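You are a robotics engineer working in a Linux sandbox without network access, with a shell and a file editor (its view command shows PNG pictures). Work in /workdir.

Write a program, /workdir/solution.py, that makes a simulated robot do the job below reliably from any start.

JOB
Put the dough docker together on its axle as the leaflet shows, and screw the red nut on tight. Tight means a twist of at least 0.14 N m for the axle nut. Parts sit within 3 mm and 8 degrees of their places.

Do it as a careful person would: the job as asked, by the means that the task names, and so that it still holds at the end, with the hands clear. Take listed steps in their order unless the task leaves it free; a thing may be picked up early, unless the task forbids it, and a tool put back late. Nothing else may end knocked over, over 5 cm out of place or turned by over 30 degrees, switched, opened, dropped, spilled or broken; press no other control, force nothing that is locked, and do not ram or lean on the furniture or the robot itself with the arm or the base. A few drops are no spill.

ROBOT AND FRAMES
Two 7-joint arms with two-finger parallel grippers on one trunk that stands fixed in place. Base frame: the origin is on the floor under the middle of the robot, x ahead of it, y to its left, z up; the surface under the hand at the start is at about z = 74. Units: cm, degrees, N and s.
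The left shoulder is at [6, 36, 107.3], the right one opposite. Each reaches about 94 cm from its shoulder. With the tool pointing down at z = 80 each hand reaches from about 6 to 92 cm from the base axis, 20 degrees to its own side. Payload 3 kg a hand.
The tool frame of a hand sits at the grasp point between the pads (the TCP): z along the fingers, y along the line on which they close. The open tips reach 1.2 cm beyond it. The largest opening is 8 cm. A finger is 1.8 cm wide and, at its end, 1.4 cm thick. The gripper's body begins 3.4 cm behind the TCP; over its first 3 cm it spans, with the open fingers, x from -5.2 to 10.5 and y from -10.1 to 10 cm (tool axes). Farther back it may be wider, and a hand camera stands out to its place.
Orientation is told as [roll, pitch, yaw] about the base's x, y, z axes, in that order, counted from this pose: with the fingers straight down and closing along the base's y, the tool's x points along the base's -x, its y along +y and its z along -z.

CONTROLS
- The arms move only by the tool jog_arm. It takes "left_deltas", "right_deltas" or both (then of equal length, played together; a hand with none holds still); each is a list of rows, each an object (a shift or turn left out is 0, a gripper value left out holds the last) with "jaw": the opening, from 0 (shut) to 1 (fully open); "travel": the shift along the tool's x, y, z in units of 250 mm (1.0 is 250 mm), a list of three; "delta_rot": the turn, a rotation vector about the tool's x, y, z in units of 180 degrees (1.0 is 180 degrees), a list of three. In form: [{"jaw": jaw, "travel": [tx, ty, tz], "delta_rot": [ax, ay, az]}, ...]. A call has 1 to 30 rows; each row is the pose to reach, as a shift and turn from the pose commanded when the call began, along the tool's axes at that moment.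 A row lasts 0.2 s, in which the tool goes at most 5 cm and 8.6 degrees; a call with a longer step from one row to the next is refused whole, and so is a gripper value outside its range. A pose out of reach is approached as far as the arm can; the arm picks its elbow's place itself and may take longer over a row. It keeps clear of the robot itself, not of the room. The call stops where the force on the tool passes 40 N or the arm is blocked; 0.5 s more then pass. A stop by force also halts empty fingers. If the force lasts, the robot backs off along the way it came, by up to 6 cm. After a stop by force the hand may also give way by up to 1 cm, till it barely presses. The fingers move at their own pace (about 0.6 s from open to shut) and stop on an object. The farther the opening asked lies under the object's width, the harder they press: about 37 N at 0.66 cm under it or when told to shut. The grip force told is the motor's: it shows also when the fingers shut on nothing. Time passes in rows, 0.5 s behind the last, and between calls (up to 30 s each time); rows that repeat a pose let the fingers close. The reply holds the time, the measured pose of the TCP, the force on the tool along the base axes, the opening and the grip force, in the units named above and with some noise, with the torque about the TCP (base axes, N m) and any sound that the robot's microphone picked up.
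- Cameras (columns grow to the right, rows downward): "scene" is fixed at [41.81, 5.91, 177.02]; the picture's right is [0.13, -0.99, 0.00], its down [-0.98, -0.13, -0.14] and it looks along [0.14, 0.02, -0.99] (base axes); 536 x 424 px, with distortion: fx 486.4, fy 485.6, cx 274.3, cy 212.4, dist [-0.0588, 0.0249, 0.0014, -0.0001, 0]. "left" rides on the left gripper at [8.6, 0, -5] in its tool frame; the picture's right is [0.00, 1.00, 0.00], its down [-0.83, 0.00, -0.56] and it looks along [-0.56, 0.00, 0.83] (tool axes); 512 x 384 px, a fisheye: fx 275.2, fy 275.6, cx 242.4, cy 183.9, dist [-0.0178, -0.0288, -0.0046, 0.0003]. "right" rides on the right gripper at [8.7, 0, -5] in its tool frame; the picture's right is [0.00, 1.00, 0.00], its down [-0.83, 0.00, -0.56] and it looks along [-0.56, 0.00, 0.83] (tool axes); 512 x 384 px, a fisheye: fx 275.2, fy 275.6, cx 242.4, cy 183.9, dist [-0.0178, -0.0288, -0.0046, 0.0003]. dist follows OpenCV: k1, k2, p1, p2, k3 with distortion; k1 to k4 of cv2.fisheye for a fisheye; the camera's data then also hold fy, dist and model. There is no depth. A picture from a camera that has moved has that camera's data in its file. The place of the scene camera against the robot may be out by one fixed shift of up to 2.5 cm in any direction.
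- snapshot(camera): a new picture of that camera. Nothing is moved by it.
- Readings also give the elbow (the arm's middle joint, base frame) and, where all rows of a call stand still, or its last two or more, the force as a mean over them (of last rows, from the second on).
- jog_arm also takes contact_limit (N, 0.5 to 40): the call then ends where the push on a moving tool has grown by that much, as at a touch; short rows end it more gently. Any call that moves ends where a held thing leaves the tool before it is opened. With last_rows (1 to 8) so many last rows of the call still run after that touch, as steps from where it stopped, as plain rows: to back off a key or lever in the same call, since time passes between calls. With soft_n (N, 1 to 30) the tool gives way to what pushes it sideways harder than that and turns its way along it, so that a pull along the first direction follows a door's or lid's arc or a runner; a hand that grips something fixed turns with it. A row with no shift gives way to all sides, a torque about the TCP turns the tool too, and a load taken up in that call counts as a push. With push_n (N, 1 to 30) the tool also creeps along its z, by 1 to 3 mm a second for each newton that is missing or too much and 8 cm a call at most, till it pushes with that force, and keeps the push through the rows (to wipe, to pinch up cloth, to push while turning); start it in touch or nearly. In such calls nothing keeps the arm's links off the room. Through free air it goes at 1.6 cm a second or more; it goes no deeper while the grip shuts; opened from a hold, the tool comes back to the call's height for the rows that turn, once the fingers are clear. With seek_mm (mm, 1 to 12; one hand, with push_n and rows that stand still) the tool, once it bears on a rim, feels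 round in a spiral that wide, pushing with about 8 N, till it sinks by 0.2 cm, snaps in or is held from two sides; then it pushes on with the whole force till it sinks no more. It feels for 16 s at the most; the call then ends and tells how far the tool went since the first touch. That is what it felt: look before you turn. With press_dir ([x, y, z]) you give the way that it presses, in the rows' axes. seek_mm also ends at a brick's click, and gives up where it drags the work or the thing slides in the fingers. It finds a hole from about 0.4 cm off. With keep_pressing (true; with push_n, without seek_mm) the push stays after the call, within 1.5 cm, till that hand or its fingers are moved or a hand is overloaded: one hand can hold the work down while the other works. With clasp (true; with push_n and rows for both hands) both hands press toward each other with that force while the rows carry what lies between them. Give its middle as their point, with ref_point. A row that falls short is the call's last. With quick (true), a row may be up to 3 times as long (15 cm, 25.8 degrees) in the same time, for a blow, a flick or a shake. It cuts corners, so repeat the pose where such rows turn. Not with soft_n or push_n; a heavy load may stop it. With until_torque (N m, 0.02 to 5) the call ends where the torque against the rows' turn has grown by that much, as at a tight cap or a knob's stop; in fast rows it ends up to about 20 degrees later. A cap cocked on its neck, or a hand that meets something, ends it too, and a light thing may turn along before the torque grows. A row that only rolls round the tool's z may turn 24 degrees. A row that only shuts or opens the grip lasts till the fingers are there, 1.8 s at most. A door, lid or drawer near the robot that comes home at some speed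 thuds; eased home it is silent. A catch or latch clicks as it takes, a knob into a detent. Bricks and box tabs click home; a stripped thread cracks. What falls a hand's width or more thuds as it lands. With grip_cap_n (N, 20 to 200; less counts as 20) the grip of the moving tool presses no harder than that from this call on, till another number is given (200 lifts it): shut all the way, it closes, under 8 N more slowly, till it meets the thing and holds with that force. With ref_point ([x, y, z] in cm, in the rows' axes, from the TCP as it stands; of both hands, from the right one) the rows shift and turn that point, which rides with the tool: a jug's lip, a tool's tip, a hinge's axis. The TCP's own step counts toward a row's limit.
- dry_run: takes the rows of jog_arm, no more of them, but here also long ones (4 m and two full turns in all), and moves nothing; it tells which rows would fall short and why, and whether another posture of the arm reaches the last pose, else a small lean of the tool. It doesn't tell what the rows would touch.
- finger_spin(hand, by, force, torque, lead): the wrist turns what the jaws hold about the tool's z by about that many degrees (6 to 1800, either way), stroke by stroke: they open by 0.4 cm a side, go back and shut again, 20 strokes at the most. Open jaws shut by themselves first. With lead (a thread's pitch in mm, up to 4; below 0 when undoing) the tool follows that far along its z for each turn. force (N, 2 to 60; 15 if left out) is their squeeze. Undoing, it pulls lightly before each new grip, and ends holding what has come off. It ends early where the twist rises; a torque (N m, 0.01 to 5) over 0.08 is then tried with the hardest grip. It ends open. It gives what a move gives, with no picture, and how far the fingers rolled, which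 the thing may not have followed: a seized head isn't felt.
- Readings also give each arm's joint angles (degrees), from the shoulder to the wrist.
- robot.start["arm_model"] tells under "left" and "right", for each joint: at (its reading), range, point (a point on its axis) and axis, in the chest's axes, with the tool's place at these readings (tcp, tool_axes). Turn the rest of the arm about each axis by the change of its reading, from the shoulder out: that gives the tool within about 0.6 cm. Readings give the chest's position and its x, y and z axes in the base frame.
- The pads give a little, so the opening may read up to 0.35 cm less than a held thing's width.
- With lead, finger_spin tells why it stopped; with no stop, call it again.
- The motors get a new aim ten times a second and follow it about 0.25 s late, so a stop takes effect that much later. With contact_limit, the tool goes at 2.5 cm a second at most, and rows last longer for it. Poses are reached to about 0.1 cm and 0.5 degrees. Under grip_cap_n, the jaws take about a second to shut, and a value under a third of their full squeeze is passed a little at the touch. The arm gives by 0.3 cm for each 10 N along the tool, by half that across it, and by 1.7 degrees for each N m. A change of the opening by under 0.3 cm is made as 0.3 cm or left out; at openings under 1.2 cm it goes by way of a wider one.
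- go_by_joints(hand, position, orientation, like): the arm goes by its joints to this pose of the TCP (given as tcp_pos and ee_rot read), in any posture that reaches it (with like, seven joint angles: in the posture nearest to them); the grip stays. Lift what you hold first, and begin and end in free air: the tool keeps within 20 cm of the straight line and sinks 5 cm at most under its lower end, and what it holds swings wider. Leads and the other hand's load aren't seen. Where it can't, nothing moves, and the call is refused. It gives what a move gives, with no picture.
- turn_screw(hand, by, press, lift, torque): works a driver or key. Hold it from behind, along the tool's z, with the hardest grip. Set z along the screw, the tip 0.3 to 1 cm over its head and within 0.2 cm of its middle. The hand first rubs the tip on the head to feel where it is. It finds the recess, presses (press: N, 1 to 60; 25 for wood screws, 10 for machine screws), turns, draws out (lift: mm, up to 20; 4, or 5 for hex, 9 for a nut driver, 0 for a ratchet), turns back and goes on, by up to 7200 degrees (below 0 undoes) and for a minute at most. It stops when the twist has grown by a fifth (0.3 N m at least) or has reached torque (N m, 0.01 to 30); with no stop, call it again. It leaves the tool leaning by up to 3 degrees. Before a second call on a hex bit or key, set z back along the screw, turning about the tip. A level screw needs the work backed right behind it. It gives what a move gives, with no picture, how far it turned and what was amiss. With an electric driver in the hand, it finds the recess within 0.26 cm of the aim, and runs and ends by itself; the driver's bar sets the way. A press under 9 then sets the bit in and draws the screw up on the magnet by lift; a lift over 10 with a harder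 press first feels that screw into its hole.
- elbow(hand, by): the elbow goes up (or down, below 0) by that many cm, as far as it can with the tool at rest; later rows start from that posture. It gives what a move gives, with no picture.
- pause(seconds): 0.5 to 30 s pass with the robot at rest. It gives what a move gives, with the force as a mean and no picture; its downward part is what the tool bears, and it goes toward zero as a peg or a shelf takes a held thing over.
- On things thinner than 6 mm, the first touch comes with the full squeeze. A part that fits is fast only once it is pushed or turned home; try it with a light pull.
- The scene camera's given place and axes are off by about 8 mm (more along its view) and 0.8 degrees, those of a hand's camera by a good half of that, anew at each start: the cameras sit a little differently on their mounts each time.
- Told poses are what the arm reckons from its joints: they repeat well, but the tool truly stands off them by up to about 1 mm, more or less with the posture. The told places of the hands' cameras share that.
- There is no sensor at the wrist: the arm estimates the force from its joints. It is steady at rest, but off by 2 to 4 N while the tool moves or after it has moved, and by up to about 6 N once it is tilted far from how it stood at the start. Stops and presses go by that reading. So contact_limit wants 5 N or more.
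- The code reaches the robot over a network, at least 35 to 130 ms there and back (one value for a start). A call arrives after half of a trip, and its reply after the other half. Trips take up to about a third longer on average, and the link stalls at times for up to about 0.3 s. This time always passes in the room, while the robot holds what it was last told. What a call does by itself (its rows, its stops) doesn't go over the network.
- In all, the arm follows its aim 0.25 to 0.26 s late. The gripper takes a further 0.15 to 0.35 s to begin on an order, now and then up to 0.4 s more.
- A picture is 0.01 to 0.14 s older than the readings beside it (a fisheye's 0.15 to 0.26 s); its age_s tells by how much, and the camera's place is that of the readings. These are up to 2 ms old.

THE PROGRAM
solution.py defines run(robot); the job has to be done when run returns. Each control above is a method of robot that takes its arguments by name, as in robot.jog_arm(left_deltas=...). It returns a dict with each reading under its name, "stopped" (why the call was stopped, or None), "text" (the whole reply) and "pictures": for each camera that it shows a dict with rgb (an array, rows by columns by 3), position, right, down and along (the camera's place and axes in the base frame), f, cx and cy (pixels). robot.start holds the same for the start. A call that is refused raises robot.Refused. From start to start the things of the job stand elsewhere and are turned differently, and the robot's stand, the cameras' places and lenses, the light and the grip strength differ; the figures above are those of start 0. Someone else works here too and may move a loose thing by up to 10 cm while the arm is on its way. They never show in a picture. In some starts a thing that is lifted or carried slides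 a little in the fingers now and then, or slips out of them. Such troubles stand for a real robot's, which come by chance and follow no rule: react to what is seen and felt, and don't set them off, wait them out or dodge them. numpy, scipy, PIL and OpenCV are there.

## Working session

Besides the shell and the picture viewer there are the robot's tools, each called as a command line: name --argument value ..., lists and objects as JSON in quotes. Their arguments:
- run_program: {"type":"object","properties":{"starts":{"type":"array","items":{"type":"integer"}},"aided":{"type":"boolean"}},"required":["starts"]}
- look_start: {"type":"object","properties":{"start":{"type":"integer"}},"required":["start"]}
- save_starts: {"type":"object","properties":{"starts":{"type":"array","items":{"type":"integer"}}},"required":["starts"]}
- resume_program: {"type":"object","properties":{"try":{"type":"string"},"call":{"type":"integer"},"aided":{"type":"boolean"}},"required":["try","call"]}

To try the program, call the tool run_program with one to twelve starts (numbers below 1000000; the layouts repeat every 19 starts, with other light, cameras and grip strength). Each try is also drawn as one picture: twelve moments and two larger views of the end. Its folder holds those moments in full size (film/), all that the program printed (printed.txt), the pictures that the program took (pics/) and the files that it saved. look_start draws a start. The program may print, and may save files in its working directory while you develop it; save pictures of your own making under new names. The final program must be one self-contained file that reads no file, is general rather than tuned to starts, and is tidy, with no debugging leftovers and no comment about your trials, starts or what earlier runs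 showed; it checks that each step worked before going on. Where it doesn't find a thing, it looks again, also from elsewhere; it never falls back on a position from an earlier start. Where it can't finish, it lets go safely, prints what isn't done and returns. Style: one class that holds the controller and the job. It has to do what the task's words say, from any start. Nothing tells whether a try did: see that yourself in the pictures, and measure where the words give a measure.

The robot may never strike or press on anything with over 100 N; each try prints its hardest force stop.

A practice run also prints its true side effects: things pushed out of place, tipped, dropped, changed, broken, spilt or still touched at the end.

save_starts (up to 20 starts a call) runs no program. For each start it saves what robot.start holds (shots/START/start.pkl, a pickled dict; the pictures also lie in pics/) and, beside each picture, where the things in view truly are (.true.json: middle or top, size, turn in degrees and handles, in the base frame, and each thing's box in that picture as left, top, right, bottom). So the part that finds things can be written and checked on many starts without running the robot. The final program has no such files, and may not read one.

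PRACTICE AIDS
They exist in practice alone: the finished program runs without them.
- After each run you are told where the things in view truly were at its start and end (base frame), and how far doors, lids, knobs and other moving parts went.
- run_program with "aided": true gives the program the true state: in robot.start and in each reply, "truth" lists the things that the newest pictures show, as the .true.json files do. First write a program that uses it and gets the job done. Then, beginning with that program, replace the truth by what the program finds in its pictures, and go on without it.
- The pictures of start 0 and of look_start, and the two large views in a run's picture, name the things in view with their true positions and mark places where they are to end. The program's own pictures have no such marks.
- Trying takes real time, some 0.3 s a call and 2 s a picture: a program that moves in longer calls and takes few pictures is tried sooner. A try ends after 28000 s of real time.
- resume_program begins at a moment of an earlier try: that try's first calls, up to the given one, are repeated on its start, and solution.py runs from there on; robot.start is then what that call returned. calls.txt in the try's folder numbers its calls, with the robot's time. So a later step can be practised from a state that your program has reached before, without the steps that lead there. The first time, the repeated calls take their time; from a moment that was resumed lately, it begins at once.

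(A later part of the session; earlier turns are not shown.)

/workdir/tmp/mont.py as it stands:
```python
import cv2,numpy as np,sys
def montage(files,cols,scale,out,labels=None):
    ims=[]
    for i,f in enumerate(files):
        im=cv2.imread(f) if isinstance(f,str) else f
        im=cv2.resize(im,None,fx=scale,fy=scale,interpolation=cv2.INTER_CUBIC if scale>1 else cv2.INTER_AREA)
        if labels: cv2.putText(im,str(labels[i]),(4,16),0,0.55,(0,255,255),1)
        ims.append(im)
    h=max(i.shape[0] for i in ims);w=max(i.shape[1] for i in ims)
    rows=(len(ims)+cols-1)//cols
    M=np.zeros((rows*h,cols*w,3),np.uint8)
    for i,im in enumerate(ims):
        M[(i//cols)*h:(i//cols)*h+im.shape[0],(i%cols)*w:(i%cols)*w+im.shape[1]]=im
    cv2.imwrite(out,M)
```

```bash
        """Starts the held nut on the thread and turns it till it is tight; False if it is still held."""
        seated = self.seat_height() + .2 + grip_height('nut', 0)
        self.lower(hand, seated, 6)
        for _ in range(6):
            self.reading = self.robot.finger_spin(hand=hand, by=720, force=15, torque=TIGHT_TORQUE, lead=THREAD_PITCH_MM)
            self.take_pose_from_reading(hand)
            if 'rose to the torque' in self.reading['text']:
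                break
        self.set_fingers(hand, open_width('nut'))
        self.move_to_height(hand, AXLE_TIP + 5)
        return True

    def on_top(self, hand, kind):
        """Whether a picture shows a part of this kind lying on the stack."""
        self.travel(hand, self.over_axle(hand))
        view, shape = self.look(hand), SHAPES[kind]
        toward = np.degrees(np.arctan2(*(view.eye[:2] - self.axle[hand])[::-1]))
        face = np.linspace(shape.bore + .15, shape.body - .15, 6)[:, None, None] * heading(toward + np.arange(-40, 41, 10))
        cues = colour_cues(tint_at(view, project(view, at_height(self.axle[hand] + face, self.seat_height() + shape.height))))
        cues['wheel'] = 1 - np.max(list(cues.values()), 0)
        return cues[kind].mean() > .6

    def add_part(self, kind):
        for attempt in range(14):
            if not self.plan(kind):
                self.search(kind, attempt)
            grasp = self.pick(kind)
            if not grasp:
                continue
            hand = grasp.hand
            if grasp.direct and self.travel(hand, self.over_axle(hand)) and self.holds(hand, kind):
                let_go = self.screw_on(hand) if kind == 'nut' else self.thread_on(hand, kind)
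                if let_go and self.on_top(hand, kind):
                    return
            if self.holds(hand, kind):
                self.set_down(grasp)
        raise RuntimeError(f'the {kind} could not be put on the axle')

    def run(self):
        try:
            self.survey()
            for kind in ORDER:
                self.add_part(kind)
                self.stack.top = self.seat_height() + SHAPES[kind].height
                self.done += 1
        except (RuntimeError, self.robot.Refused) as trouble:
            print(f'Stopped: {trouble}. Not done: {", ".join(ORDER[self.done:])}.')
        for hand in SIDE:
            self.park(hand)


def run(robot):
    DockerAssembly(robot).run()
EOF
cat > t11.py <<'EOF'
from main import *
from data import *
import time
from multiprocessing import Pool
np.set_printoptions(precision=1,suppress=True,linewidth=200)
class Fake:
    start=pickle.load(open('../shots/0/start.pkl','rb'))
def world(s):
    pics,parts,A,l,T=load(s); j=DockerAssembly(Fake())
    views=[make_view(h,p,np.zeros(6)) for h,t,p in pics if t!='start']; t=time.time()
    seen=[p for v in views for p in sightings(v)]; t1=time.time()-t; t=time.time()
    for h in SIDE: j.recalibrate(h,views,seen)
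    t2=time.time()-t
    axle,way=find_stand(views[:8]); leaflet=find_leaflet(views[:8],axle); axle=find_axle(views[8:],axle)
    j.stack=solid(axle,AXLE_FOOT+6,2.5)
    blocks = [solid(axle + way * (start + end) / 2, TABLE + height, half=((end - start) / 2, half_width), way=way) for start, end, half_width, height in STAND_BLOCKS]
    j.fixed = [solid(axle, AXLE_TIP, AXLE_RADIUS), j.stack] + blocks + leaflet
    floor = at_height(GRID, TABLE)
    j.clutter = find_clutter(views) & (distance_to(blocks, floor) > 8) & (distance_to(leaflet, floor) > 3)
    for v in views: j.update_parts(v,[p for p in seen if p.view is v])
    for h in SIDE:
        if arm_posture(j.shoulder[h],np.array([[*axle,93.4,0,0]]))[0].min()>2: j.axle[h]=axle
    return j,(axle-A,way,t1,t2)
def job(s):
    cv2.setNumThreads(1)
    j,info=world(s); out=f'{s} {len(j.parts)} {info[0]*10} {info[1]} t {info[2]:.1f} {info[3]:.1f} {list(j.axle)}'; im=np.uint8(np.dstack([j.clutter*255,(distance_to(j.obstacles(),at_height(GRID,TABLE))==0)*255,0*j.clutter])[::-1,::-1])
    j.stack.top=AXLE_FOOT
    for k in ORDER:
        t=time.time(); g=j.plan(k)
        if not g: out+=f'\n    {k} NO PLAN {[p.foot for p in j.parts if p.kind==k]}'; continue
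        c=j.clearance(g.hand,g.pose[None],open_width(k),g.part)[0]; sp,bend,roll,_=arm_posture(j.shoulder[g.hand],g.pose[None])
        if not g.direct or g.cost>2.2: out+=f'\n    {k} {g.part.foot[:2]} {g.hand} {g.pose} direct {g.direct} cost {g.cost:.1f} room {c:.1f} spare {sp} bend {bend} t {time.time()-t:.1f}'
        j.parts=[p for p in j.parts if p is not g.part]; j.stack.top+=SHAPES[k].height
    return out,im
if __name__=='__main__':
    R=Pool(2).map(job,STARTS); print('\n'.join(r[0] for r in R)); montage([r[1].copy() for r in R[:12]],4,.6,'../tmp/a.png',STARTS)
EOF
export OMP_NUM_THREADS=1 OPENBLAS_NUM_THREADS=1; time python3 t11.py
```

```text
95 12 [-0.9 -1. ] [ 0. -1.] t 4.2 0.9 ['left', 'right']
    spacer [54.2 -7.1] left [ 54.4  -7.   75.5  30.  -15. ] direct False cost 6.3 room 1.1 spare [16.1] bend [38.6] t 0.1
96 13 [ 0.5 -1.2] [ 0. -1.] t 3.2 0.7 ['left', 'right']
    spacer [76.5 -9.3] right [ 76.5  -9.3  75.3 -15.    0. ] direct True cost 4.4 room 0.6 spare [4.4] bend [62.1] t 0.2
    spacer [69.  -2.1] left [  69.2   -2.    75.5 -165.   -15. ] direct False cost 9.7 room 0.5 spare [2.2] bend [79.8] t 0.1
97 12 [ 0.4 -0.3] [ 0. -1.] t 3.0 0.5 ['left', 'right']
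    spacer [ 84.8 -14.4] right [ 84.6 -14.5  75.5  30.  -15. ] direct False cost 4.3 room 1.9 spare [2.7] bend [49.5] t 0.0
    wheel [77.9  1.8] left [  77.9    1.8   75.3 -157.7    0. ] direct True cost 2.9 room 1.6 spare [0.3] bend [76.5] t 0.0
    disc [84.2 13.4] left [ 83.9  13.6  75.5 -30.  -15. ] direct False cost 4.7 room 1.4 spare [3.1] bend [48.4] t 0.0
98 12 [ 1.2 -0.7] [ 0. -1.] t 4.1 0.6 ['left', 'right']
    spacer [ 69.  -17.8] right [ 69.  -18.   75.5 105.  -15. ] direct False cost 4.5 room 1.6 spare [13.9] bend [47.] t 0.1
99 12 [ 1.2 -0.1] [ 0. -1.] t 3.0 0.4 ['left', 'right']
    spacer [80.2  5.7] left [  79.7    5.4   75.5 -150.     8. ] direct False cost 7.8 room 0.8 spare [1.6] bend [64.4] t 0.0
100 12 [-0.8  0.7] [ 0. -1.] t 3.2 0.6 ['left', 'right']
    wheel [85.2 22. ] left [  85.1   22.    75.5 -163.6    8. ] direct False cost 4.3 room 4.9 spare [1.8] bend [61.] t 0.1
    wheel [85.5 -9.4] right [ 85.2  -9.5  75.6 182.2  22. ] direct False cost 5.9 room 1.1 spare [2.3] bend [42.8] t 0.0
    spacer [ 66.7 -12.9] left [ 66.2 -12.9  75.6   0.  -25. ] direct False cost 5.4 room 1.2 spare [7.4] bend [33.4] t 0.1
    wheel NO PLAN [array([85.9, -1. , 74. ])]
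101 12 [0.2 0.6] [ 0. -1.] t 3.0 0.6 ['left', 'right']
    nut [ 70.5 -15.8] right [ 70.5 -15.8  75.7 120.    0. ] direct True cost 4.1 room 0.7 spare [12.1] bend [49.1] t 0.1
102 12 [-0.7 -0.5] [ 0. -1.] t 3.0 0.7 ['left', 'right']
    wheel [76.4  0.2] left [  76.3    0.1   75.5 -152.1    8. ] direct False cost 4.2 room 1.7 spare [2.3] bend [62.4] t 0.1
    wheel NO PLAN [array([91.2, 24.4, 74. ])]
103 12 [-0.1  1.1] [ 0. -1.] t 3.0 0.5 ['left', 'right']
104 12 [ 0.5 -0.4] [ 0. -1.] t 3.0 0.5 ['left', 'right']
    spacer [61.1 -9.4] right [ 61.1  -9.4  75.3 105.    0. ] direct True cost 4.4 room 0.6 spare [18.3] bend [40.6] t 0.1
    wheel [ 68.9 -16.9] right [ 69.  -16.8  75.5  66.    8. ] direct False cost 4.0 room 1.5 spare [12.] bend [55.2] t 0.1
    nut [70.7 14.7] left [ 71.   14.6  75.9 -15.   15. ] direct False cost 4.4 room 1.4 spare [6.] bend [75.6] t 0.1
105 12 [0.8 1.2] [ 0. -1.] t 2.8 0.6 ['left', 'right']
    wheel [90.  35.1] left [ 89.6  35.2  75.6 -16.8 -25. ] direct False cost 4.8 room 8.1 spare [2.7] bend [37.9] t 0.0
    disc [80.7 -2.3] right [ 80.4  -2.2  75.5 165.   15. ] direct False cost 4.6 room 2.2 spare [1.6] bend [56.6] t 0.0
106 12 [0.7 0.4] [ 0. -1.] t 3.0 0.7 ['left', 'right']
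    disc [80.3  6.9] left [  80.2    6.8   75.5 -150.     8. ] direct False cost 4.5 room 1.3 spare [1.7] bend [64.] t 0.1
    spacer [77.5 -0.8] right [ 77.   -0.9  75.3 195.    0. ] direct False cost 6.1 room 1.5 spare [0.6] bend [74.2] t 0.1
    disc [ 78.6 -25.7] right [ 78.6 -25.4  75.5  75.   15. ] direct False cost 4.6 room 1.7 spare [4.1] bend [70.1] t 0.1
    nut [60.9 -0.5] left [ 60.7  -0.5  75.9 -15.  -15. ] direct False cost 4.4 room 2.1 spare [18.] bend [24.3] t 0.1
107 12 [0.6 1. ] [ 0. -1.] t 3.1 0.8 ['left', 'right']
    spacer [ 67.4 -16.1] right [ 67.4 -16.1  75.3  45.    0. ] direct True cost 3.6 room 0.7 spare [15.] bend [44.8] t 0.0
    disc [71.2 -0.3] right [ 71.4  -0.4  75.5 150.  -15. ] direct False cost 4.6 room 1.5 spare [2.4] bend [76.5] t 0.1
    nut [69.5 15.8] left [  69.7   15.8   75.9 -180.   -15. ] direct False cost 4.6 room 1.7 spare [7.8] bend [71.7] t 0.1
108 12 [1.  0.6] [ 0. -1.] t 3.1 0.5 ['left', 'right']
    disc [71.3 -5.7] right [ 71.3  -5.7  75.3 150.    0. ] direct True cost 3.3 room 0.8 spare [7.7] bend [55.7] t 0.0
    spacer [ 57.6 -11.7] left [ 57.1 -11.9  75.6  15.  -25. ] direct False cost 4.9 room 1.9 spare [13.] bend [32.9] t 0.1
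    disc [57.3 -5.1] left [  56.    -5.4   75.6 -165.    36. ] direct False cost 6.8 room 1.6 spare [19.1] bend [15.3] t 0.1
109 13 [ 0.  -0.7] [ 0. -1.] t 3.4 0.6 ['left', 'right']
    wheel [59.7  4.4] left [ 59.7   4.4  75.3 -28.1   0. ] direct True cost 3.1 room 0.8 spare [17.2] bend [41.9] t 0.0
    spacer [ 69.5 -13.9] right [ 69.5 -14.4  75.6  90.  -25. ] direct False cost 5.4 room 1.3 spare [14.3] bend [37.9] t 0.1
    wheel [83.9 -6.8] right [ 83.7  -6.9  75.5  29.  -15. ] direct False cost 4.3 room 1.9 spare [1.4] bend [53.4] t 0.0
110 12 [-0.7  0.5] [ 0. -1.] t 3.4 0.7 ['left', 'right']
    spacer [71.5  5.9] left [72.   6.2 75.6 30.  29. ] direct False cost 6.2 room 1.5 spare [0.8] bend [94.1] t 0.1
    wheel [70.1 13.1] left [  70.1   13.1   75.3 -128.9    0. ] direct True cost 7.6 room 0.3 spare [11.6] bend [49.5] t 0.1
111 12 [1.4 0. ] [ 0. -1.] t 3.2 0.6 ['left', 'right']
    spacer [ 59.7 -29.3] right [ 59.7 -29.3  75.3  90.    0. ] direct True cost 3.8 room 0.7 spare [25.2] bend [32.5] t 0.0
    wheel [ 70.6 -16.3] right [ 70.6 -16.3  75.3 163.4   0. ] direct True cost 4.0 room 0.7 spare [12.1] bend [48.8] t 0.1
112 12 [ 0.7 -0.5] [ 0. -1.] t 3.4 0.5 ['left', 'right']
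    spacer [54.8  1.9] left [54.8  1.9 75.3  0.   0. ] direct True cost 4.2 room 0.6 spare [19.9] bend [38.6] t 0.4
    spacer NO PLAN [array([67.8, -2.8, 74. ])]
113 12 [1.3 0. ] [ 0. -1.] t 3.4 0.7 ['left', 'right']
    spacer [ 71.5 -13.6] right [ 71.5 -13.6  75.3 195.    0. ] direct True cost 2.8 room 0.9 spare [10.5] bend [51.1] t 0.0
    spacer [70.5 -5.1] right [ 70.8  -5.2  75.5 165.  -15. ] direct False cost 4.7 room 1.4 spare [3.9] bend [76.3] t 0.1
real	1m17.868s
user	2m20.790s
sys	0m6.503s
```

```bash
cd /workdir; wc -l dev/main.py; sed -n 1,400p dev/main.py
```

```text
776 dev/main.py
"""Assembles the dough docker on its axle and screws the red nut on tight.

Lengths are in cm and in the base frame. A hand pose is (x, y, z, yaw, tilt): the tilt turns the
hand about the line on which its fingers close, camera side up.
"""
from types import SimpleNamespace as Record

import cv2
import numpy as np
from scipy import ndimage
from scipy.optimize import least_squares
from scipy.spatial.transform import Rotation

# The job
ORDER = ['disc'] + ['wheel', 'spacer'] * 4 + ['wheel', 'disc', 'nut']
SHAPES = {
    'disc': Record(radius=1.65, body=1.65, under=0.0, height=0.8, bore=0.45, width=3.25, channel=(1, 1, 1)),
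    'wheel': Record(radius=2.5, body=1.48, under=0.0, height=1.2, bore=0.47, width=4.75, channel=(1, 1, 1)),
    'spacer': Record(radius=0.9, body=0.9, under=0.0, height=1.0, bore=0.45, width=1.75, channel=(-1, 1, 0)),
    'nut': Record(radius=1.35, body=1.35, under=0.55, height=1.7, bore=0.0, width=2.65, channel=(1, -1, 0)),
}
TABLE = 74.0
AXLE_FOOT, THREAD_FOOT, AXLE_TIP = TABLE + 2.55, TABLE + 14.1, TABLE + 15.4
AXLE_RADIUS = 0.39
THREAD_PITCH_MM = 1.0
TIGHT_TORQUE = 0.22
# Blocks of the stand and frame: from and to (along the handle, from the axle), half width, height.
STAND_BLOCKS = [(-3.5, 16.6, 3.5, 2.2), (3.3, 5.2, 2.5, 6.2), (3.5, 16.1, 1.3, 9.6), (11.4, 13.9, 2.75, 9.3)]
LEAFLET_WIDTH, LEAFLET_DEPTH, LEAFLET_HEIGHT = 42.0, 19.3, 26.5

# The robot
SIDE = {'left': 1, 'right': -1}
UPPER_ARM, FOREARM, WRIST_OFFSET, WRIST_TO_TCP = 32.66, 39.27, 8.8, 20.7
PALM_DEPTH, TIP_LENGTH, TIP_HALF_WIDTH = 3.4, 1.2, 0.9
CAMERA_IN_TOOL = np.array([8.6, 0, -5])
FINGER_ROW = 245
# Poses for the left hand; the right hand takes their mirror images.
PARK = (38, 36, 105, 0, 0)
SURVEY = [(52, 22, 102, 0, 18), (68, 14, 102, 0, 12), (74, 24, 102, 0, -5), (68, 26, 102, -80, 15)]

# The map of the table
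CELL = 0.2
CORNER = np.array([20.0, -65.0])
GRID = np.stack(np.mgrid[:475, :650], -1) * CELL + CORNER


def at_height(xy, z):
    z = np.broadcast_to(z, np.shape(xy)[:-1])
    return np.concatenate([xy, z[..., None]], -1)


def length(vectors):
    return np.linalg.norm(vectors, axis=-1)


def unit(vectors):
    return vectors / length(vectors)[..., None]


def heading(degrees):
    return np.stack([np.cos(np.radians(degrees)), np.sin(np.radians(degrees))], -1)


def lattice(*axes):
    return np.stack(np.meshgrid(*axes, indexing='ij'), -1).reshape(-1, len(axes)).astype(float)


# ---------------------------------------------------------------- hand cameras

def make_view(hand, picture, mount):
    """A picture with its camera; mount is the camera's shift and turn from where it is told to be."""
    axes = np.column_stack([picture['right'], picture['down'], picture['along']])
    told = Record(hand=hand, rgb=picture['rgb'], lens=picture['dist'], told_eye=np.array(picture['position']),
                  told_axes=axes, focal=np.array([picture['f'], picture['fy']]),
                  middle=np.array([picture['cx'], picture['cy']]),
                  white=np.median(picture['rgb'][10:FINGER_ROW:8, 100:400:8], (0, 1)) + 1)
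    return remount(told, mount)


def remount(view, mount):
    view.eye = view.told_eye + view.told_axes @ mount[:3]
    view.axes = view.told_axes @ Rotation.from_rotvec(mount[3:]).as_matrix()
    return view


def lens_stretch(view, angle):
    return np.polyval([*view.lens[::-1], 1], np.minimum(angle, 1.2) ** 2)


def project(view, points):
    local = (points - view.eye) @ view.axes
    off_axis = np.hypot(local[..., :1], local[..., 1:2]) + 1e-9
    angle = np.arctan2(off_axis, local[..., 2:])
    return view.middle + view.focal * local[..., :2] / off_axis * angle * lens_stretch(view, angle)


def rays(view, pixels):
    flat = (pixels - view.middle) / view.focal
    angle = radius = np.hypot(flat[..., :1], flat[..., 1:]) + 1e-9
    for _ in range(6):
        angle = radius / lens_stretch(view, angle)
    return np.concatenate([flat / radius * np.sin(angle), np.cos(angle)], -1) @ view.axes.T


def in_frame(view, pixels, margin=1):
    return ((pixels > margin).all(-1) & (pixels[..., 1] < FINGER_ROW - margin)
            & (length(pixels - view.middle) < 245 - margin))


def tint_at(view, pixels):
    """Log colour at a 2D array of pixels, relative to the table's usual colour."""
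    colour = cv2.remap(np.float32(view.rgb), np.float32(pixels), None, cv2.INTER_LINEAR)
    return np.log((colour + 8) / np.float32(view.white + 8))


def from_above(view, z):
    """The picture redrawn on GRID as if all things lay at height z, and where it is valid."""
    pixels = project(view, at_height(GRID, z))
    return tint_at(view, pixels), in_frame(view, pixels) & (length(GRID - view.eye[:2]) < 1.6 * (view.eye[2] - z))


# ---------------------------------------------------------------- finding the parts

def ring_mean(image, inner, outer, weight=np.ones_like):
    x, y = np.mgrid[-16:17, -16:17] * CELL
    ring = np.clip(np.minimum(np.hypot(x, y) - inner, outer - np.hypot(x, y)) / CELL + .5, 0, 1)
    return cv2.filter2D(image, -1, np.float32(ring * weight(np.arctan2(y, x)) / ring.sum()))


def colour_cues(tint):
    """How much each colour looks like a spacer, the nut or an end disc, from 0 to 1."""
    redness = tint @ np.float32([1, -2, 1])
    darkness = -tint.mean(-1) - 1.5 * abs(tint[..., 0] - tint[..., 2]) - abs(redness)
    return {'spacer': np.clip(-redness / .5, 0, 1), 'nut': np.clip(redness / .6, 0, 1),
            'disc': np.clip(darkness / .35, 0, 1)}


def likely_parts(view):
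    """Spots of a part's colour and size, and rings of twelve pins."""
    tint, valid = from_above(view, TABLE + .7)
    nearest = ndimage.distance_transform_edt(~valid[::2, ::2], return_distances=False, return_indices=True)
    table = cv2.medianBlur(np.uint8(np.clip(tint[::2, ::2][tuple(nearest)] * 80 + 160.5, 0, 255)), 35)
    tint = (tint - (cv2.resize(np.float32(table), valid.shape[::-1]) - 160) / 80) * valid[..., None]
    scores = {}
    for kind, cue in colour_cues(tint).items():
        shape = SHAPES[kind]
        scores[kind] = ring_mean(cue, shape.bore - .1, shape.body) - ring_mean(cue, shape.body + .4, shape.body + 1)
    light = tint.mean(-1)
    pins = (ring_mean(light, 1.7, 2.4, lambda angle: np.cos(12 * angle))
            + 1j * ring_mean(light, 1.7, 2.4, lambda angle: np.sin(12 * angle)))
    variance = ring_mean(light ** 2, 1.7, 2.4) - ring_mean(light, 1.7, 2.4) ** 2
    scores['wheel'] = 1.8 * abs(pins) / np.sqrt(abs(variance) + .001)
    return [Record(kind=kind, foot=at_height(GRID[i, j], TABLE), spin=np.angle(pins[i, j]) / 12)
            for kind, score in scores.items()
            for i, j in np.argwhere(valid & (score > .55) & (score == ndimage.maximum_filter(score, 11)))]


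def part_layers(shape, origin, slope, blur, spin, scale):
    """Soft masks of a part's surfaces for rays that pass origin + slope * height (x + iy, from its foot)."""
    def inside(depth):
        return .5 + .5 * np.tanh(depth / blur)

    top, bottom = origin + slope * (shape.height - .04), origin + slope * (shape.under + .04)
    share = (top.conj() * (top - bottom)).real / (abs(top - bottom) ** 2 + 1e-9)
    face = inside(shape.body * scale - abs(top))
    whole = inside(shape.body * scale - abs(top + (bottom - top) * np.clip(share, 0, 1)))
    ground = 1 - whole
    layers = [face, whole - face, ground, ground * origin.real, ground * origin.imag]
    if sum(shape.channel):
        shadow = np.exp(-np.maximum(abs(origin) - shape.body, 0) / .6)
        layers.append(ground * shadow)
    if shape.bore:
        mouth = inside(shape.bore - abs(top))
        layers += [mouth, mouth * inside(shape.bore - abs(bottom))]
    if shape.radius > shape.body:
        level = origin + slope * shape.height / 2
        off_pin = abs(level) * abs((np.angle(level) - spin + np.pi / 12) % (np.pi / 6) - np.pi / 12)
        crown = inside(shape.radius - abs(level)) * inside(abs(level) - shape.body) * (1 - face)
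        layers += [crown, crown * inside(.24 - .12 * (abs(level) - shape.body) - off_pin)]
    return np.column_stack(layers)


def fit_part(view, guess):
    """Matches the part's shape to the picture; None if it is not that part or not wholly in view."""
    shape = SHAPES[guess.kind]
    middle = guess.foot + [0, 0, shape.height / 2]
    pixel_size = length(middle - view.eye) / view.focal[0]
    span = int(1.3 * (shape.radius + .7) / pixel_size)
    steps = np.arange(-span, span + 1, 1 + span // 45)
    pixels = lattice(steps, steps) + project(view, middle).round()
    ray = rays(view, pixels)
    slope = (ray[:, 0] + 1j * ray[:, 1]) / ray[:, 2]
    origin = complex(*(view.eye - guess.foot)[:2]) + slope * (guess.foot[2] - view.eye[2])
    passes = np.minimum(abs(origin + slope * shape.under), abs(origin + slope * shape.height))
    near = passes < shape.radius + .2 + 2 * pixel_size
    used = near & in_frame(view, pixels)
    if used.sum() < max(.9 * near.sum(), 30):
        return None
    seen = view.rgb[tuple(pixels[used, ::-1].astype(int).T)] @ (shape.channel / view.white)

    def errors(x):
        layers = part_layers(shape, origin[used] - complex(*x[:2]), slope[used], 1.4 * pixel_size,
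                             guess.spin + x[2], 1 + x[3])
        shades = np.linalg.solve(layers.T @ layers + 1e-3 * np.eye(layers.shape[1]), layers.T @ seen)
        return np.r_[(layers @ shades - seen) / (seen.std() + 1e-6), x[2:]]

    best = least_squares(errors, np.zeros(4), method='lm', xtol=1e-2, ftol=1e-3, max_nfev=60)
    if best.fun.std() > .38 or not -.07 < best.x[3] < .15:
        return None
    foot = guess.foot + [*best.x[:2], 0]
    return Record(kind=guess.kind, foot=foot, spin=guess.spin + best.x[2], view=view,
                  pixel=project(view, foot + [0, 0, .7 * shape.height]))


def sightings(view):
    return [part for part in (fit_part(view, guess) for guess in likely_parts(view)) if part]


def calibrate(seen, mount):
    """The camera mount with which all sightings of each part agree best. Moves the sightings to suit."""
    seen = sorted(seen, key=lambda part: length(part.foot - part.view.eye))
    for gate in (1.8, .5):
        groups = []
        for part in seen:
            same = [group for group in groups
                    if group[0].kind == part.kind and length(group[0].foot - part.foot) < gate]
            if same:
                same[0].append(part)
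            else:
                groups.append([part])
        groups = [group for group in groups if len(group) > 1]
        if len(groups) < 3:
            break

        def errors(x):
            for view in {id(part.view): part.view for part in seen}.values():
                remount(view, x[:6])
            misses = [project(part.view, at_height(xy, TABLE + .7 * SHAPES[part.kind].height)) - part.pixel
                      for xy, group in zip(x[6:].reshape(-1, 2), groups) for part in group]
            return np.r_[np.ravel(misses), x[:3] / 2, x[3:6] / .04]

        first = np.r_[mount, np.ravel([group[0].foot[:2] for group in groups])]
        mount = least_squares(errors, first, loss='soft_l1', f_scale=.3, x_scale='jac', ftol=1e-4).x[:6]
        for part in seen:
            ray, eye = rays(remount(part.view, mount), part.pixel), part.view.eye
            part.foot[:2] = (eye + ray * (TABLE + .7 * SHAPES[part.kind].height - eye[2]) / ray[2])[:2]
    return mount


# ---------------------------------------------------------------- finding the fixed things

def agreed_map(views, z, cue):
    """A map of cue(tint) at height z that most of the views bear out."""
    layers = []
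    for view in views:
        tint, valid = from_above(view, z)
        layers.append(np.where(ndimage.binary_erosion(valid, iterations=4), cue(tint), np.inf))
    layers = np.sort(layers, 0)
    count = np.isfinite(layers).sum(0)
    return np.float32(np.where(count > 1, np.take_along_axis(layers, count[None] // 3, 0)[0], 0))


def best_box(image, size, margin, angles):
    """Score, middle and turn of the box (its size along y and x when unturned) that stands out most."""
    inner = np.round(np.array(size) / CELL / 2).astype(int) * 2 + 1
    outer = inner + 2 * round(margin / CELL)
    found = []
    for angle in angles:
        turn = cv2.getRotationMatrix2D((image.shape[1] / 2, image.shape[0] / 2), -float(angle), 1)
        turned = cv2.warpAffine(image, turn, image.shape[::-1])
        inside, all_round = (cv2.boxFilter(turned, -1, box.tolist(), normalize=False) for box in (inner, outer))
        _, score, _, place = cv2.minMaxLoc(2 * inside - all_round)
        found.append((score / inner.prod(), (cv2.invertAffineTransform(turn) @ [*place, 1])[::-1] * CELL + CORNER, angle))
    return max(found, key=lambda box: box[0])


def find_stand(views):
    """The axle's rough place and the way the handle points, from the wooden base and handle."""
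    def wood(tint):
        return np.clip((tint[..., 0] - tint[..., 2]) / .2, 0, 1)

    start, end, half_width, height = STAND_BLOCKS[0]
    base, size = agreed_map(views, TABLE + height, wood), (end - start, 2 * half_width)
    angle = best_box(base, size, 2, range(0, 180, 4))[2]
    score, middle, angle = best_box(base, size, 2, range(angle - 3, angle + 4))
    if score < .5:
        return None
    handle = agreed_map(views, TABLE + 8.5, lambda tint: wood(tint) * np.clip(1 + tint[..., 0] / .3, 0, 1))
    way = max((heading(angle + 90), heading(angle - 90)),
              key=lambda way: handle[length(GRID - middle - 5 * way) < 4].sum())
    return middle - way * (start + end) / 2, way


def find_leaflet(views, axle):
    """The leaflet as a sloping solid, from the straight foot of its bright face behind the stand."""
    def brightens(tint):
        return np.clip((np.roll(tint, -3, 0) - np.roll(tint, 1, 0)).mean(-1) / .2, 0, 1)

    behind = (abs(GRID - axle - [22, 0]) < [13, 45]).all(-1)
    edges = agreed_map(views, TABLE + .5, brightens) * behind
    score, middle, angle = best_box(edges, (LEAFLET_WIDTH, .6), .4, range(-20, 21))
    if score < .2:
        return []
    return [solid(middle + heading(angle) * LEAFLET_DEPTH / 2, TABLE + LEAFLET_HEIGHT / 2 + .5, way=heading(angle),
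                  half=(LEAFLET_DEPTH / 2, LEAFLET_WIDTH / 2 + .5), rise=LEAFLET_HEIGHT / LEAFLET_DEPTH)]


def find_clutter(views):
    """Map cells with an outline of anything that stands on the table."""
    def contrast(tint):
        return length(cv2.morphologyEx(tint, cv2.MORPH_GRADIENT, np.ones((4, 4))))

    return ndimage.binary_opening(agreed_map(views, TABLE + .8, contrast) > .4)


def find_axle(views, axle):
    """The place where the shaft's two side edges show best in all views."""
    offsets, heights = np.arange(-200, 201) / 100, np.linspace(THREAD_FOOT - 6, THREAD_FOOT - .3, 40)
    shifts = lattice(offsets[80:-80], offsets[80:-80])
    for _ in range(2):
        score = 0
        for view in views:
            across = unit(axle - view.eye[:2])[::-1] * [-1, 1]
            strip = at_height(np.broadcast_to(axle + offsets[:, None] * across, (40, 401, 2)), heights[:, None])
            change = ndimage.gaussian_filter(tint_at(view, project(view, strip)), (1.5, 4, 0), order=(0, 1, 0))
            edge = np.sqrt(length(change)).mean(0)
            score += sum(np.interp(shifts @ across + side * AXLE_RADIUS, offsets, edge) for side in (-1, 1))
        axle = axle + shifts[score.argmax()]
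    return axle


# ---------------------------------------------------------------- room for the hand

def solid(middle, top, radius=0.0, half=(0, 0), way=(1, 0), rise=0.0):
    """An upright rounded box that stands on the table; its top may rise along its way."""
    return Record(middle=np.array(middle[:2]), top=top, radius=radius, half=half, way=np.array(way), rise=rise)


def distance_to(solids, points):
    nearest = np.full(points.shape[:-1], np.inf)
    for box in solids:
        offset = points[..., :2] - box.middle
        along, across = offset @ box.way, offset @ [-box.way[1], box.way[0]]
        within = np.clip(along, -box.half[0], box.half[0])
        beside = np.hypot(along - within, np.maximum(abs(across) - box.half[1], 0)) - box.radius
        above = (points[..., 2] - box.top - box.rise * within) / np.hypot(1, box.rise)
        nearest = np.minimum(nearest, np.hypot(np.maximum(beside, 0), np.maximum(above, 0)))
    return nearest


def tool_axes(yaw, tilt, roll=0.0):
    angles = np.stack(np.broadcast_arrays(roll, tilt, yaw), -1)
    return Rotation.from_euler('xyz', angles, degrees=True).as_matrix() * [-1, 1, -1]


def hand_outline(opening):
    """Points on the fingers, palm, cable plug, camera and flange, in the tool frame."""
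    fingers = np.r_[lattice([-.9, 0, .9], opening / 2 + np.array([0, .7, 1.4]), [TIP_LENGTH, 0]),
                    lattice([-1.1, 1.1], opening / 2 + np.array([0, 1.3, 2.6]), [-1.8])]
    across = np.linspace(-10.4, 10.4, 22)
    camera = [(x, y, z) for x, z in [(3, -8), (4.5, -8), (6, -7.4), (7.5, -6), (9, -5), (10.3, -5.6), (11.2, -8)]
              for y in (-1.6, -.5, .5, 1.6)]
    flange = [at_height(radius * heading(np.arange(0, 360, 12)), z) for radius, z in [(4, -10.3), (5.3, -11.6), (5.3, -14)]]
    return np.concatenate([fingers, fingers * [1, -1, 1], lattice(np.linspace(-2, 2, 5), across, [-PALM_DEPTH]),
                           lattice([-2.6, 2.6], across, [-8]), lattice([-3, -4.2, -5.4], [-1.2, 0, 1.2], [-4.5, -7]),
                           camera, *flange])


def arm_posture(shoulder, poses):
    """Spare reach, wrist bend, wrist roll and the middles of the wrist's housings for an elbow-up arm."""
    side, down = np.sign(shoulder[1]), tool_axes(poses[:, 3], poses[:, 4])[..., 2]
    head = poses[:, :3] - WRIST_TO_TCP * down
    back = shoulder - head
    wrist = head + WRIST_OFFSET * unit(back - down * (back * down).sum(-1, keepdims=True))
    span, out = length(wrist - shoulder), unit((wrist - shoulder) * [1, 1, 0])
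    at_wrist = np.arccos(np.clip((FOREARM ** 2 + span ** 2 - UPPER_ARM ** 2) / (2 * FOREARM * span), -1, 1))
    pitch = np.arcsin((shoulder[2] - wrist[:, 2]) / span) + at_wrist
    bend = np.degrees(np.arctan2(-down[:, 2], (down * out).sum(-1)) - pitch)
    roll = side * (poses[:, 3] - np.degrees(np.arctan2(out[:, 1], out[:, 0])))
    inward = side * np.cross(out, [0, 0, 1])
    forearm = wrist + 10 * (np.sin(pitch)[:, None] * [0, 0, 1] - np.cos(pitch)[:, None] * out)
    housings = np.stack([head, wrist, wrist + 7 * inward, forearm + 6 * inward, forearm], 1)
    return UPPER_ARM + FOREARM - span, bend, roll, housings


def mirrored(hand, pose):
    return np.array(pose, float) * [1, SIDE[hand], 1, SIDE[hand], 1]


def grip_height(kind, tilt):
    """Height of the TCP over a part's foot with which the fingertips just clear what it stands on."""
    tilt = np.radians(tilt)
    return .15 + .65 * SHAPES[kind].under + TIP_LENGTH * np.cos(tilt) + TIP_HALF_WIDTH * abs(np.sin(tilt))


def open_width(kind):
    return SHAPES[kind].width + 1.5


class DockerAssembly:
```

```bash
cd /workdir; ls; ls dev runs; cat dev/data.py dev/t11.py
```

```text
dev
pics
runs
shots
solution.py
start0
tmp
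dev:
base.py
base2.py
ctl.py
data.py
main.py
t1.py
t10.py
t11.py
t2.py
t3.py
t4.py
t5.py
t6.py
t7.py
t8.py
t9.py
vis.py
vis0.py
vis2.py
vis3.py

runs:
002_start1
003_start0
004_start0
005_start0
006_start0
007_start0
008_start0
009_start0
010_start0
011_start0
012_start0
013_start100
013_start101
013_start102
013_start103
013_start104
013_start95
013_start96
013_start97
013_start98
013_start99
014_start105
014_start106
014_start107
014_start108
014_start109
014_start110
014_start111
014_start112
014_start113
import pickle,glob,numpy as np,sys
sys.path.insert(0,'/workdir/tmp')
from mont import montage
KIND={'pin wheel':'wheel','end disc':'disc','wheel spacer':'spacer','axle nut':'nut'}
STARTS=list(range(95,114))
def load(s):
    pics,T=pickle.load(open(glob.glob(f'/workdir/runs/01[34]_start{s}/log.pkl')[0],'rb'))
    parts=[]
    for t in T:
        if t['name'] in KIND and not any(np.hypot(*(p[1]-t['centre'][:2]))<1 for p in parts): parts.append((KIND[t['name']],np.array(t['centre'][:2]),t['yaw']))
    f=[t for t in T if t['name']=='docker frame'][0]; l=[t for t in T if t['name']=='dough docker leaflet'][0]
    return pics,parts,np.array(f['centre'][:2])+[0,7.35],l,T
from main import *
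from data import *
import time
from multiprocessing import Pool
np.set_printoptions(precision=1,suppress=True,linewidth=200)
class Fake:
    start=pickle.load(open('../shots/0/start.pkl','rb'))
def world(s):
    pics,parts,A,l,T=load(s); j=DockerAssembly(Fake())
    views=[make_view(h,p,np.zeros(6)) for h,t,p in pics if t!='start']; t=time.time()
    seen=[p for v in views for p in sightings(v)]; t1=time.time()-t; t=time.time()
    for h in SIDE: j.recalibrate(h,views,seen)
    t2=time.time()-t
    axle,way=find_stand(views[:8]); leaflet=find_leaflet(views[:8],axle); axle=find_axle(views[8:],axle)
    j.stack=solid(axle,AXLE_FOOT+6,2.5)
    blocks = [solid(axle + way * (start + end) / 2, TABLE + height, half=((end - start) / 2, half_width), way=way) for start, end, half_width, height in STAND_BLOCKS]
    j.fixed = [solid(axle, AXLE_TIP, AXLE_RADIUS), j.stack] + blocks + leaflet
    floor = at_height(GRID, TABLE)
    j.clutter = find_clutter(views) & (distance_to(blocks, floor) > 8) & (distance_to(leaflet, floor) > 3)
    for v in views: j.update_parts(v,[p for p in seen if p.view is v])
    for h in SIDE:
        if arm_posture(j.shoulder[h],np.array([[*axle,93.4,0,0]]))[0].min()>2: j.axle[h]=axle
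    return j,(axle-A,way,t1,t2)
def job(s):
    cv2.setNumThreads(1)
    j,info=world(s); out=f'{s} {len(j.parts)} {info[0]*10} {info[1]} t {info[2]:.1f} {info[3]:.1f} {list(j.axle)}'; im=np.uint8(np.dstack([j.clutter*255,(distance_to(j.obstacles(),at_height(GRID,TABLE))==0)*255,0*j.clutter])[::-1,::-1])
    j.stack.top=AXLE_FOOT
    for k in ORDER:
        t=time.time(); g=j.plan(k)
        if not g: out+=f'\n    {k} NO PLAN {[p.foot for p in j.parts if p.kind==k]}'; continue
        c=j.clearance(g.hand,g.pose[None],open_width(k),g.part)[0]; sp,bend,roll,_=arm_posture(j.shoulder[g.hand],g.pose[None])
        if not g.direct or g.cost>2.2: out+=f'\n    {k} {g.part.foot[:2]} {g.hand} {g.pose} direct {g.direct} cost {g.cost:.1f} room {c:.1f} spare {sp} bend {bend} t {time.time()-t:.1f}'
        j.parts=[p for p in j.parts if p is not g.part]; j.stack.top+=SHAPES[k].height
    return out,im
if __name__=='__main__':
    R=Pool(2).map(job,STARTS); print('\n'.join(r[0] for r in R)); montage([r[1].copy() for r in R[:12]],4,.6,'../tmp/a.png',STARTS)
```

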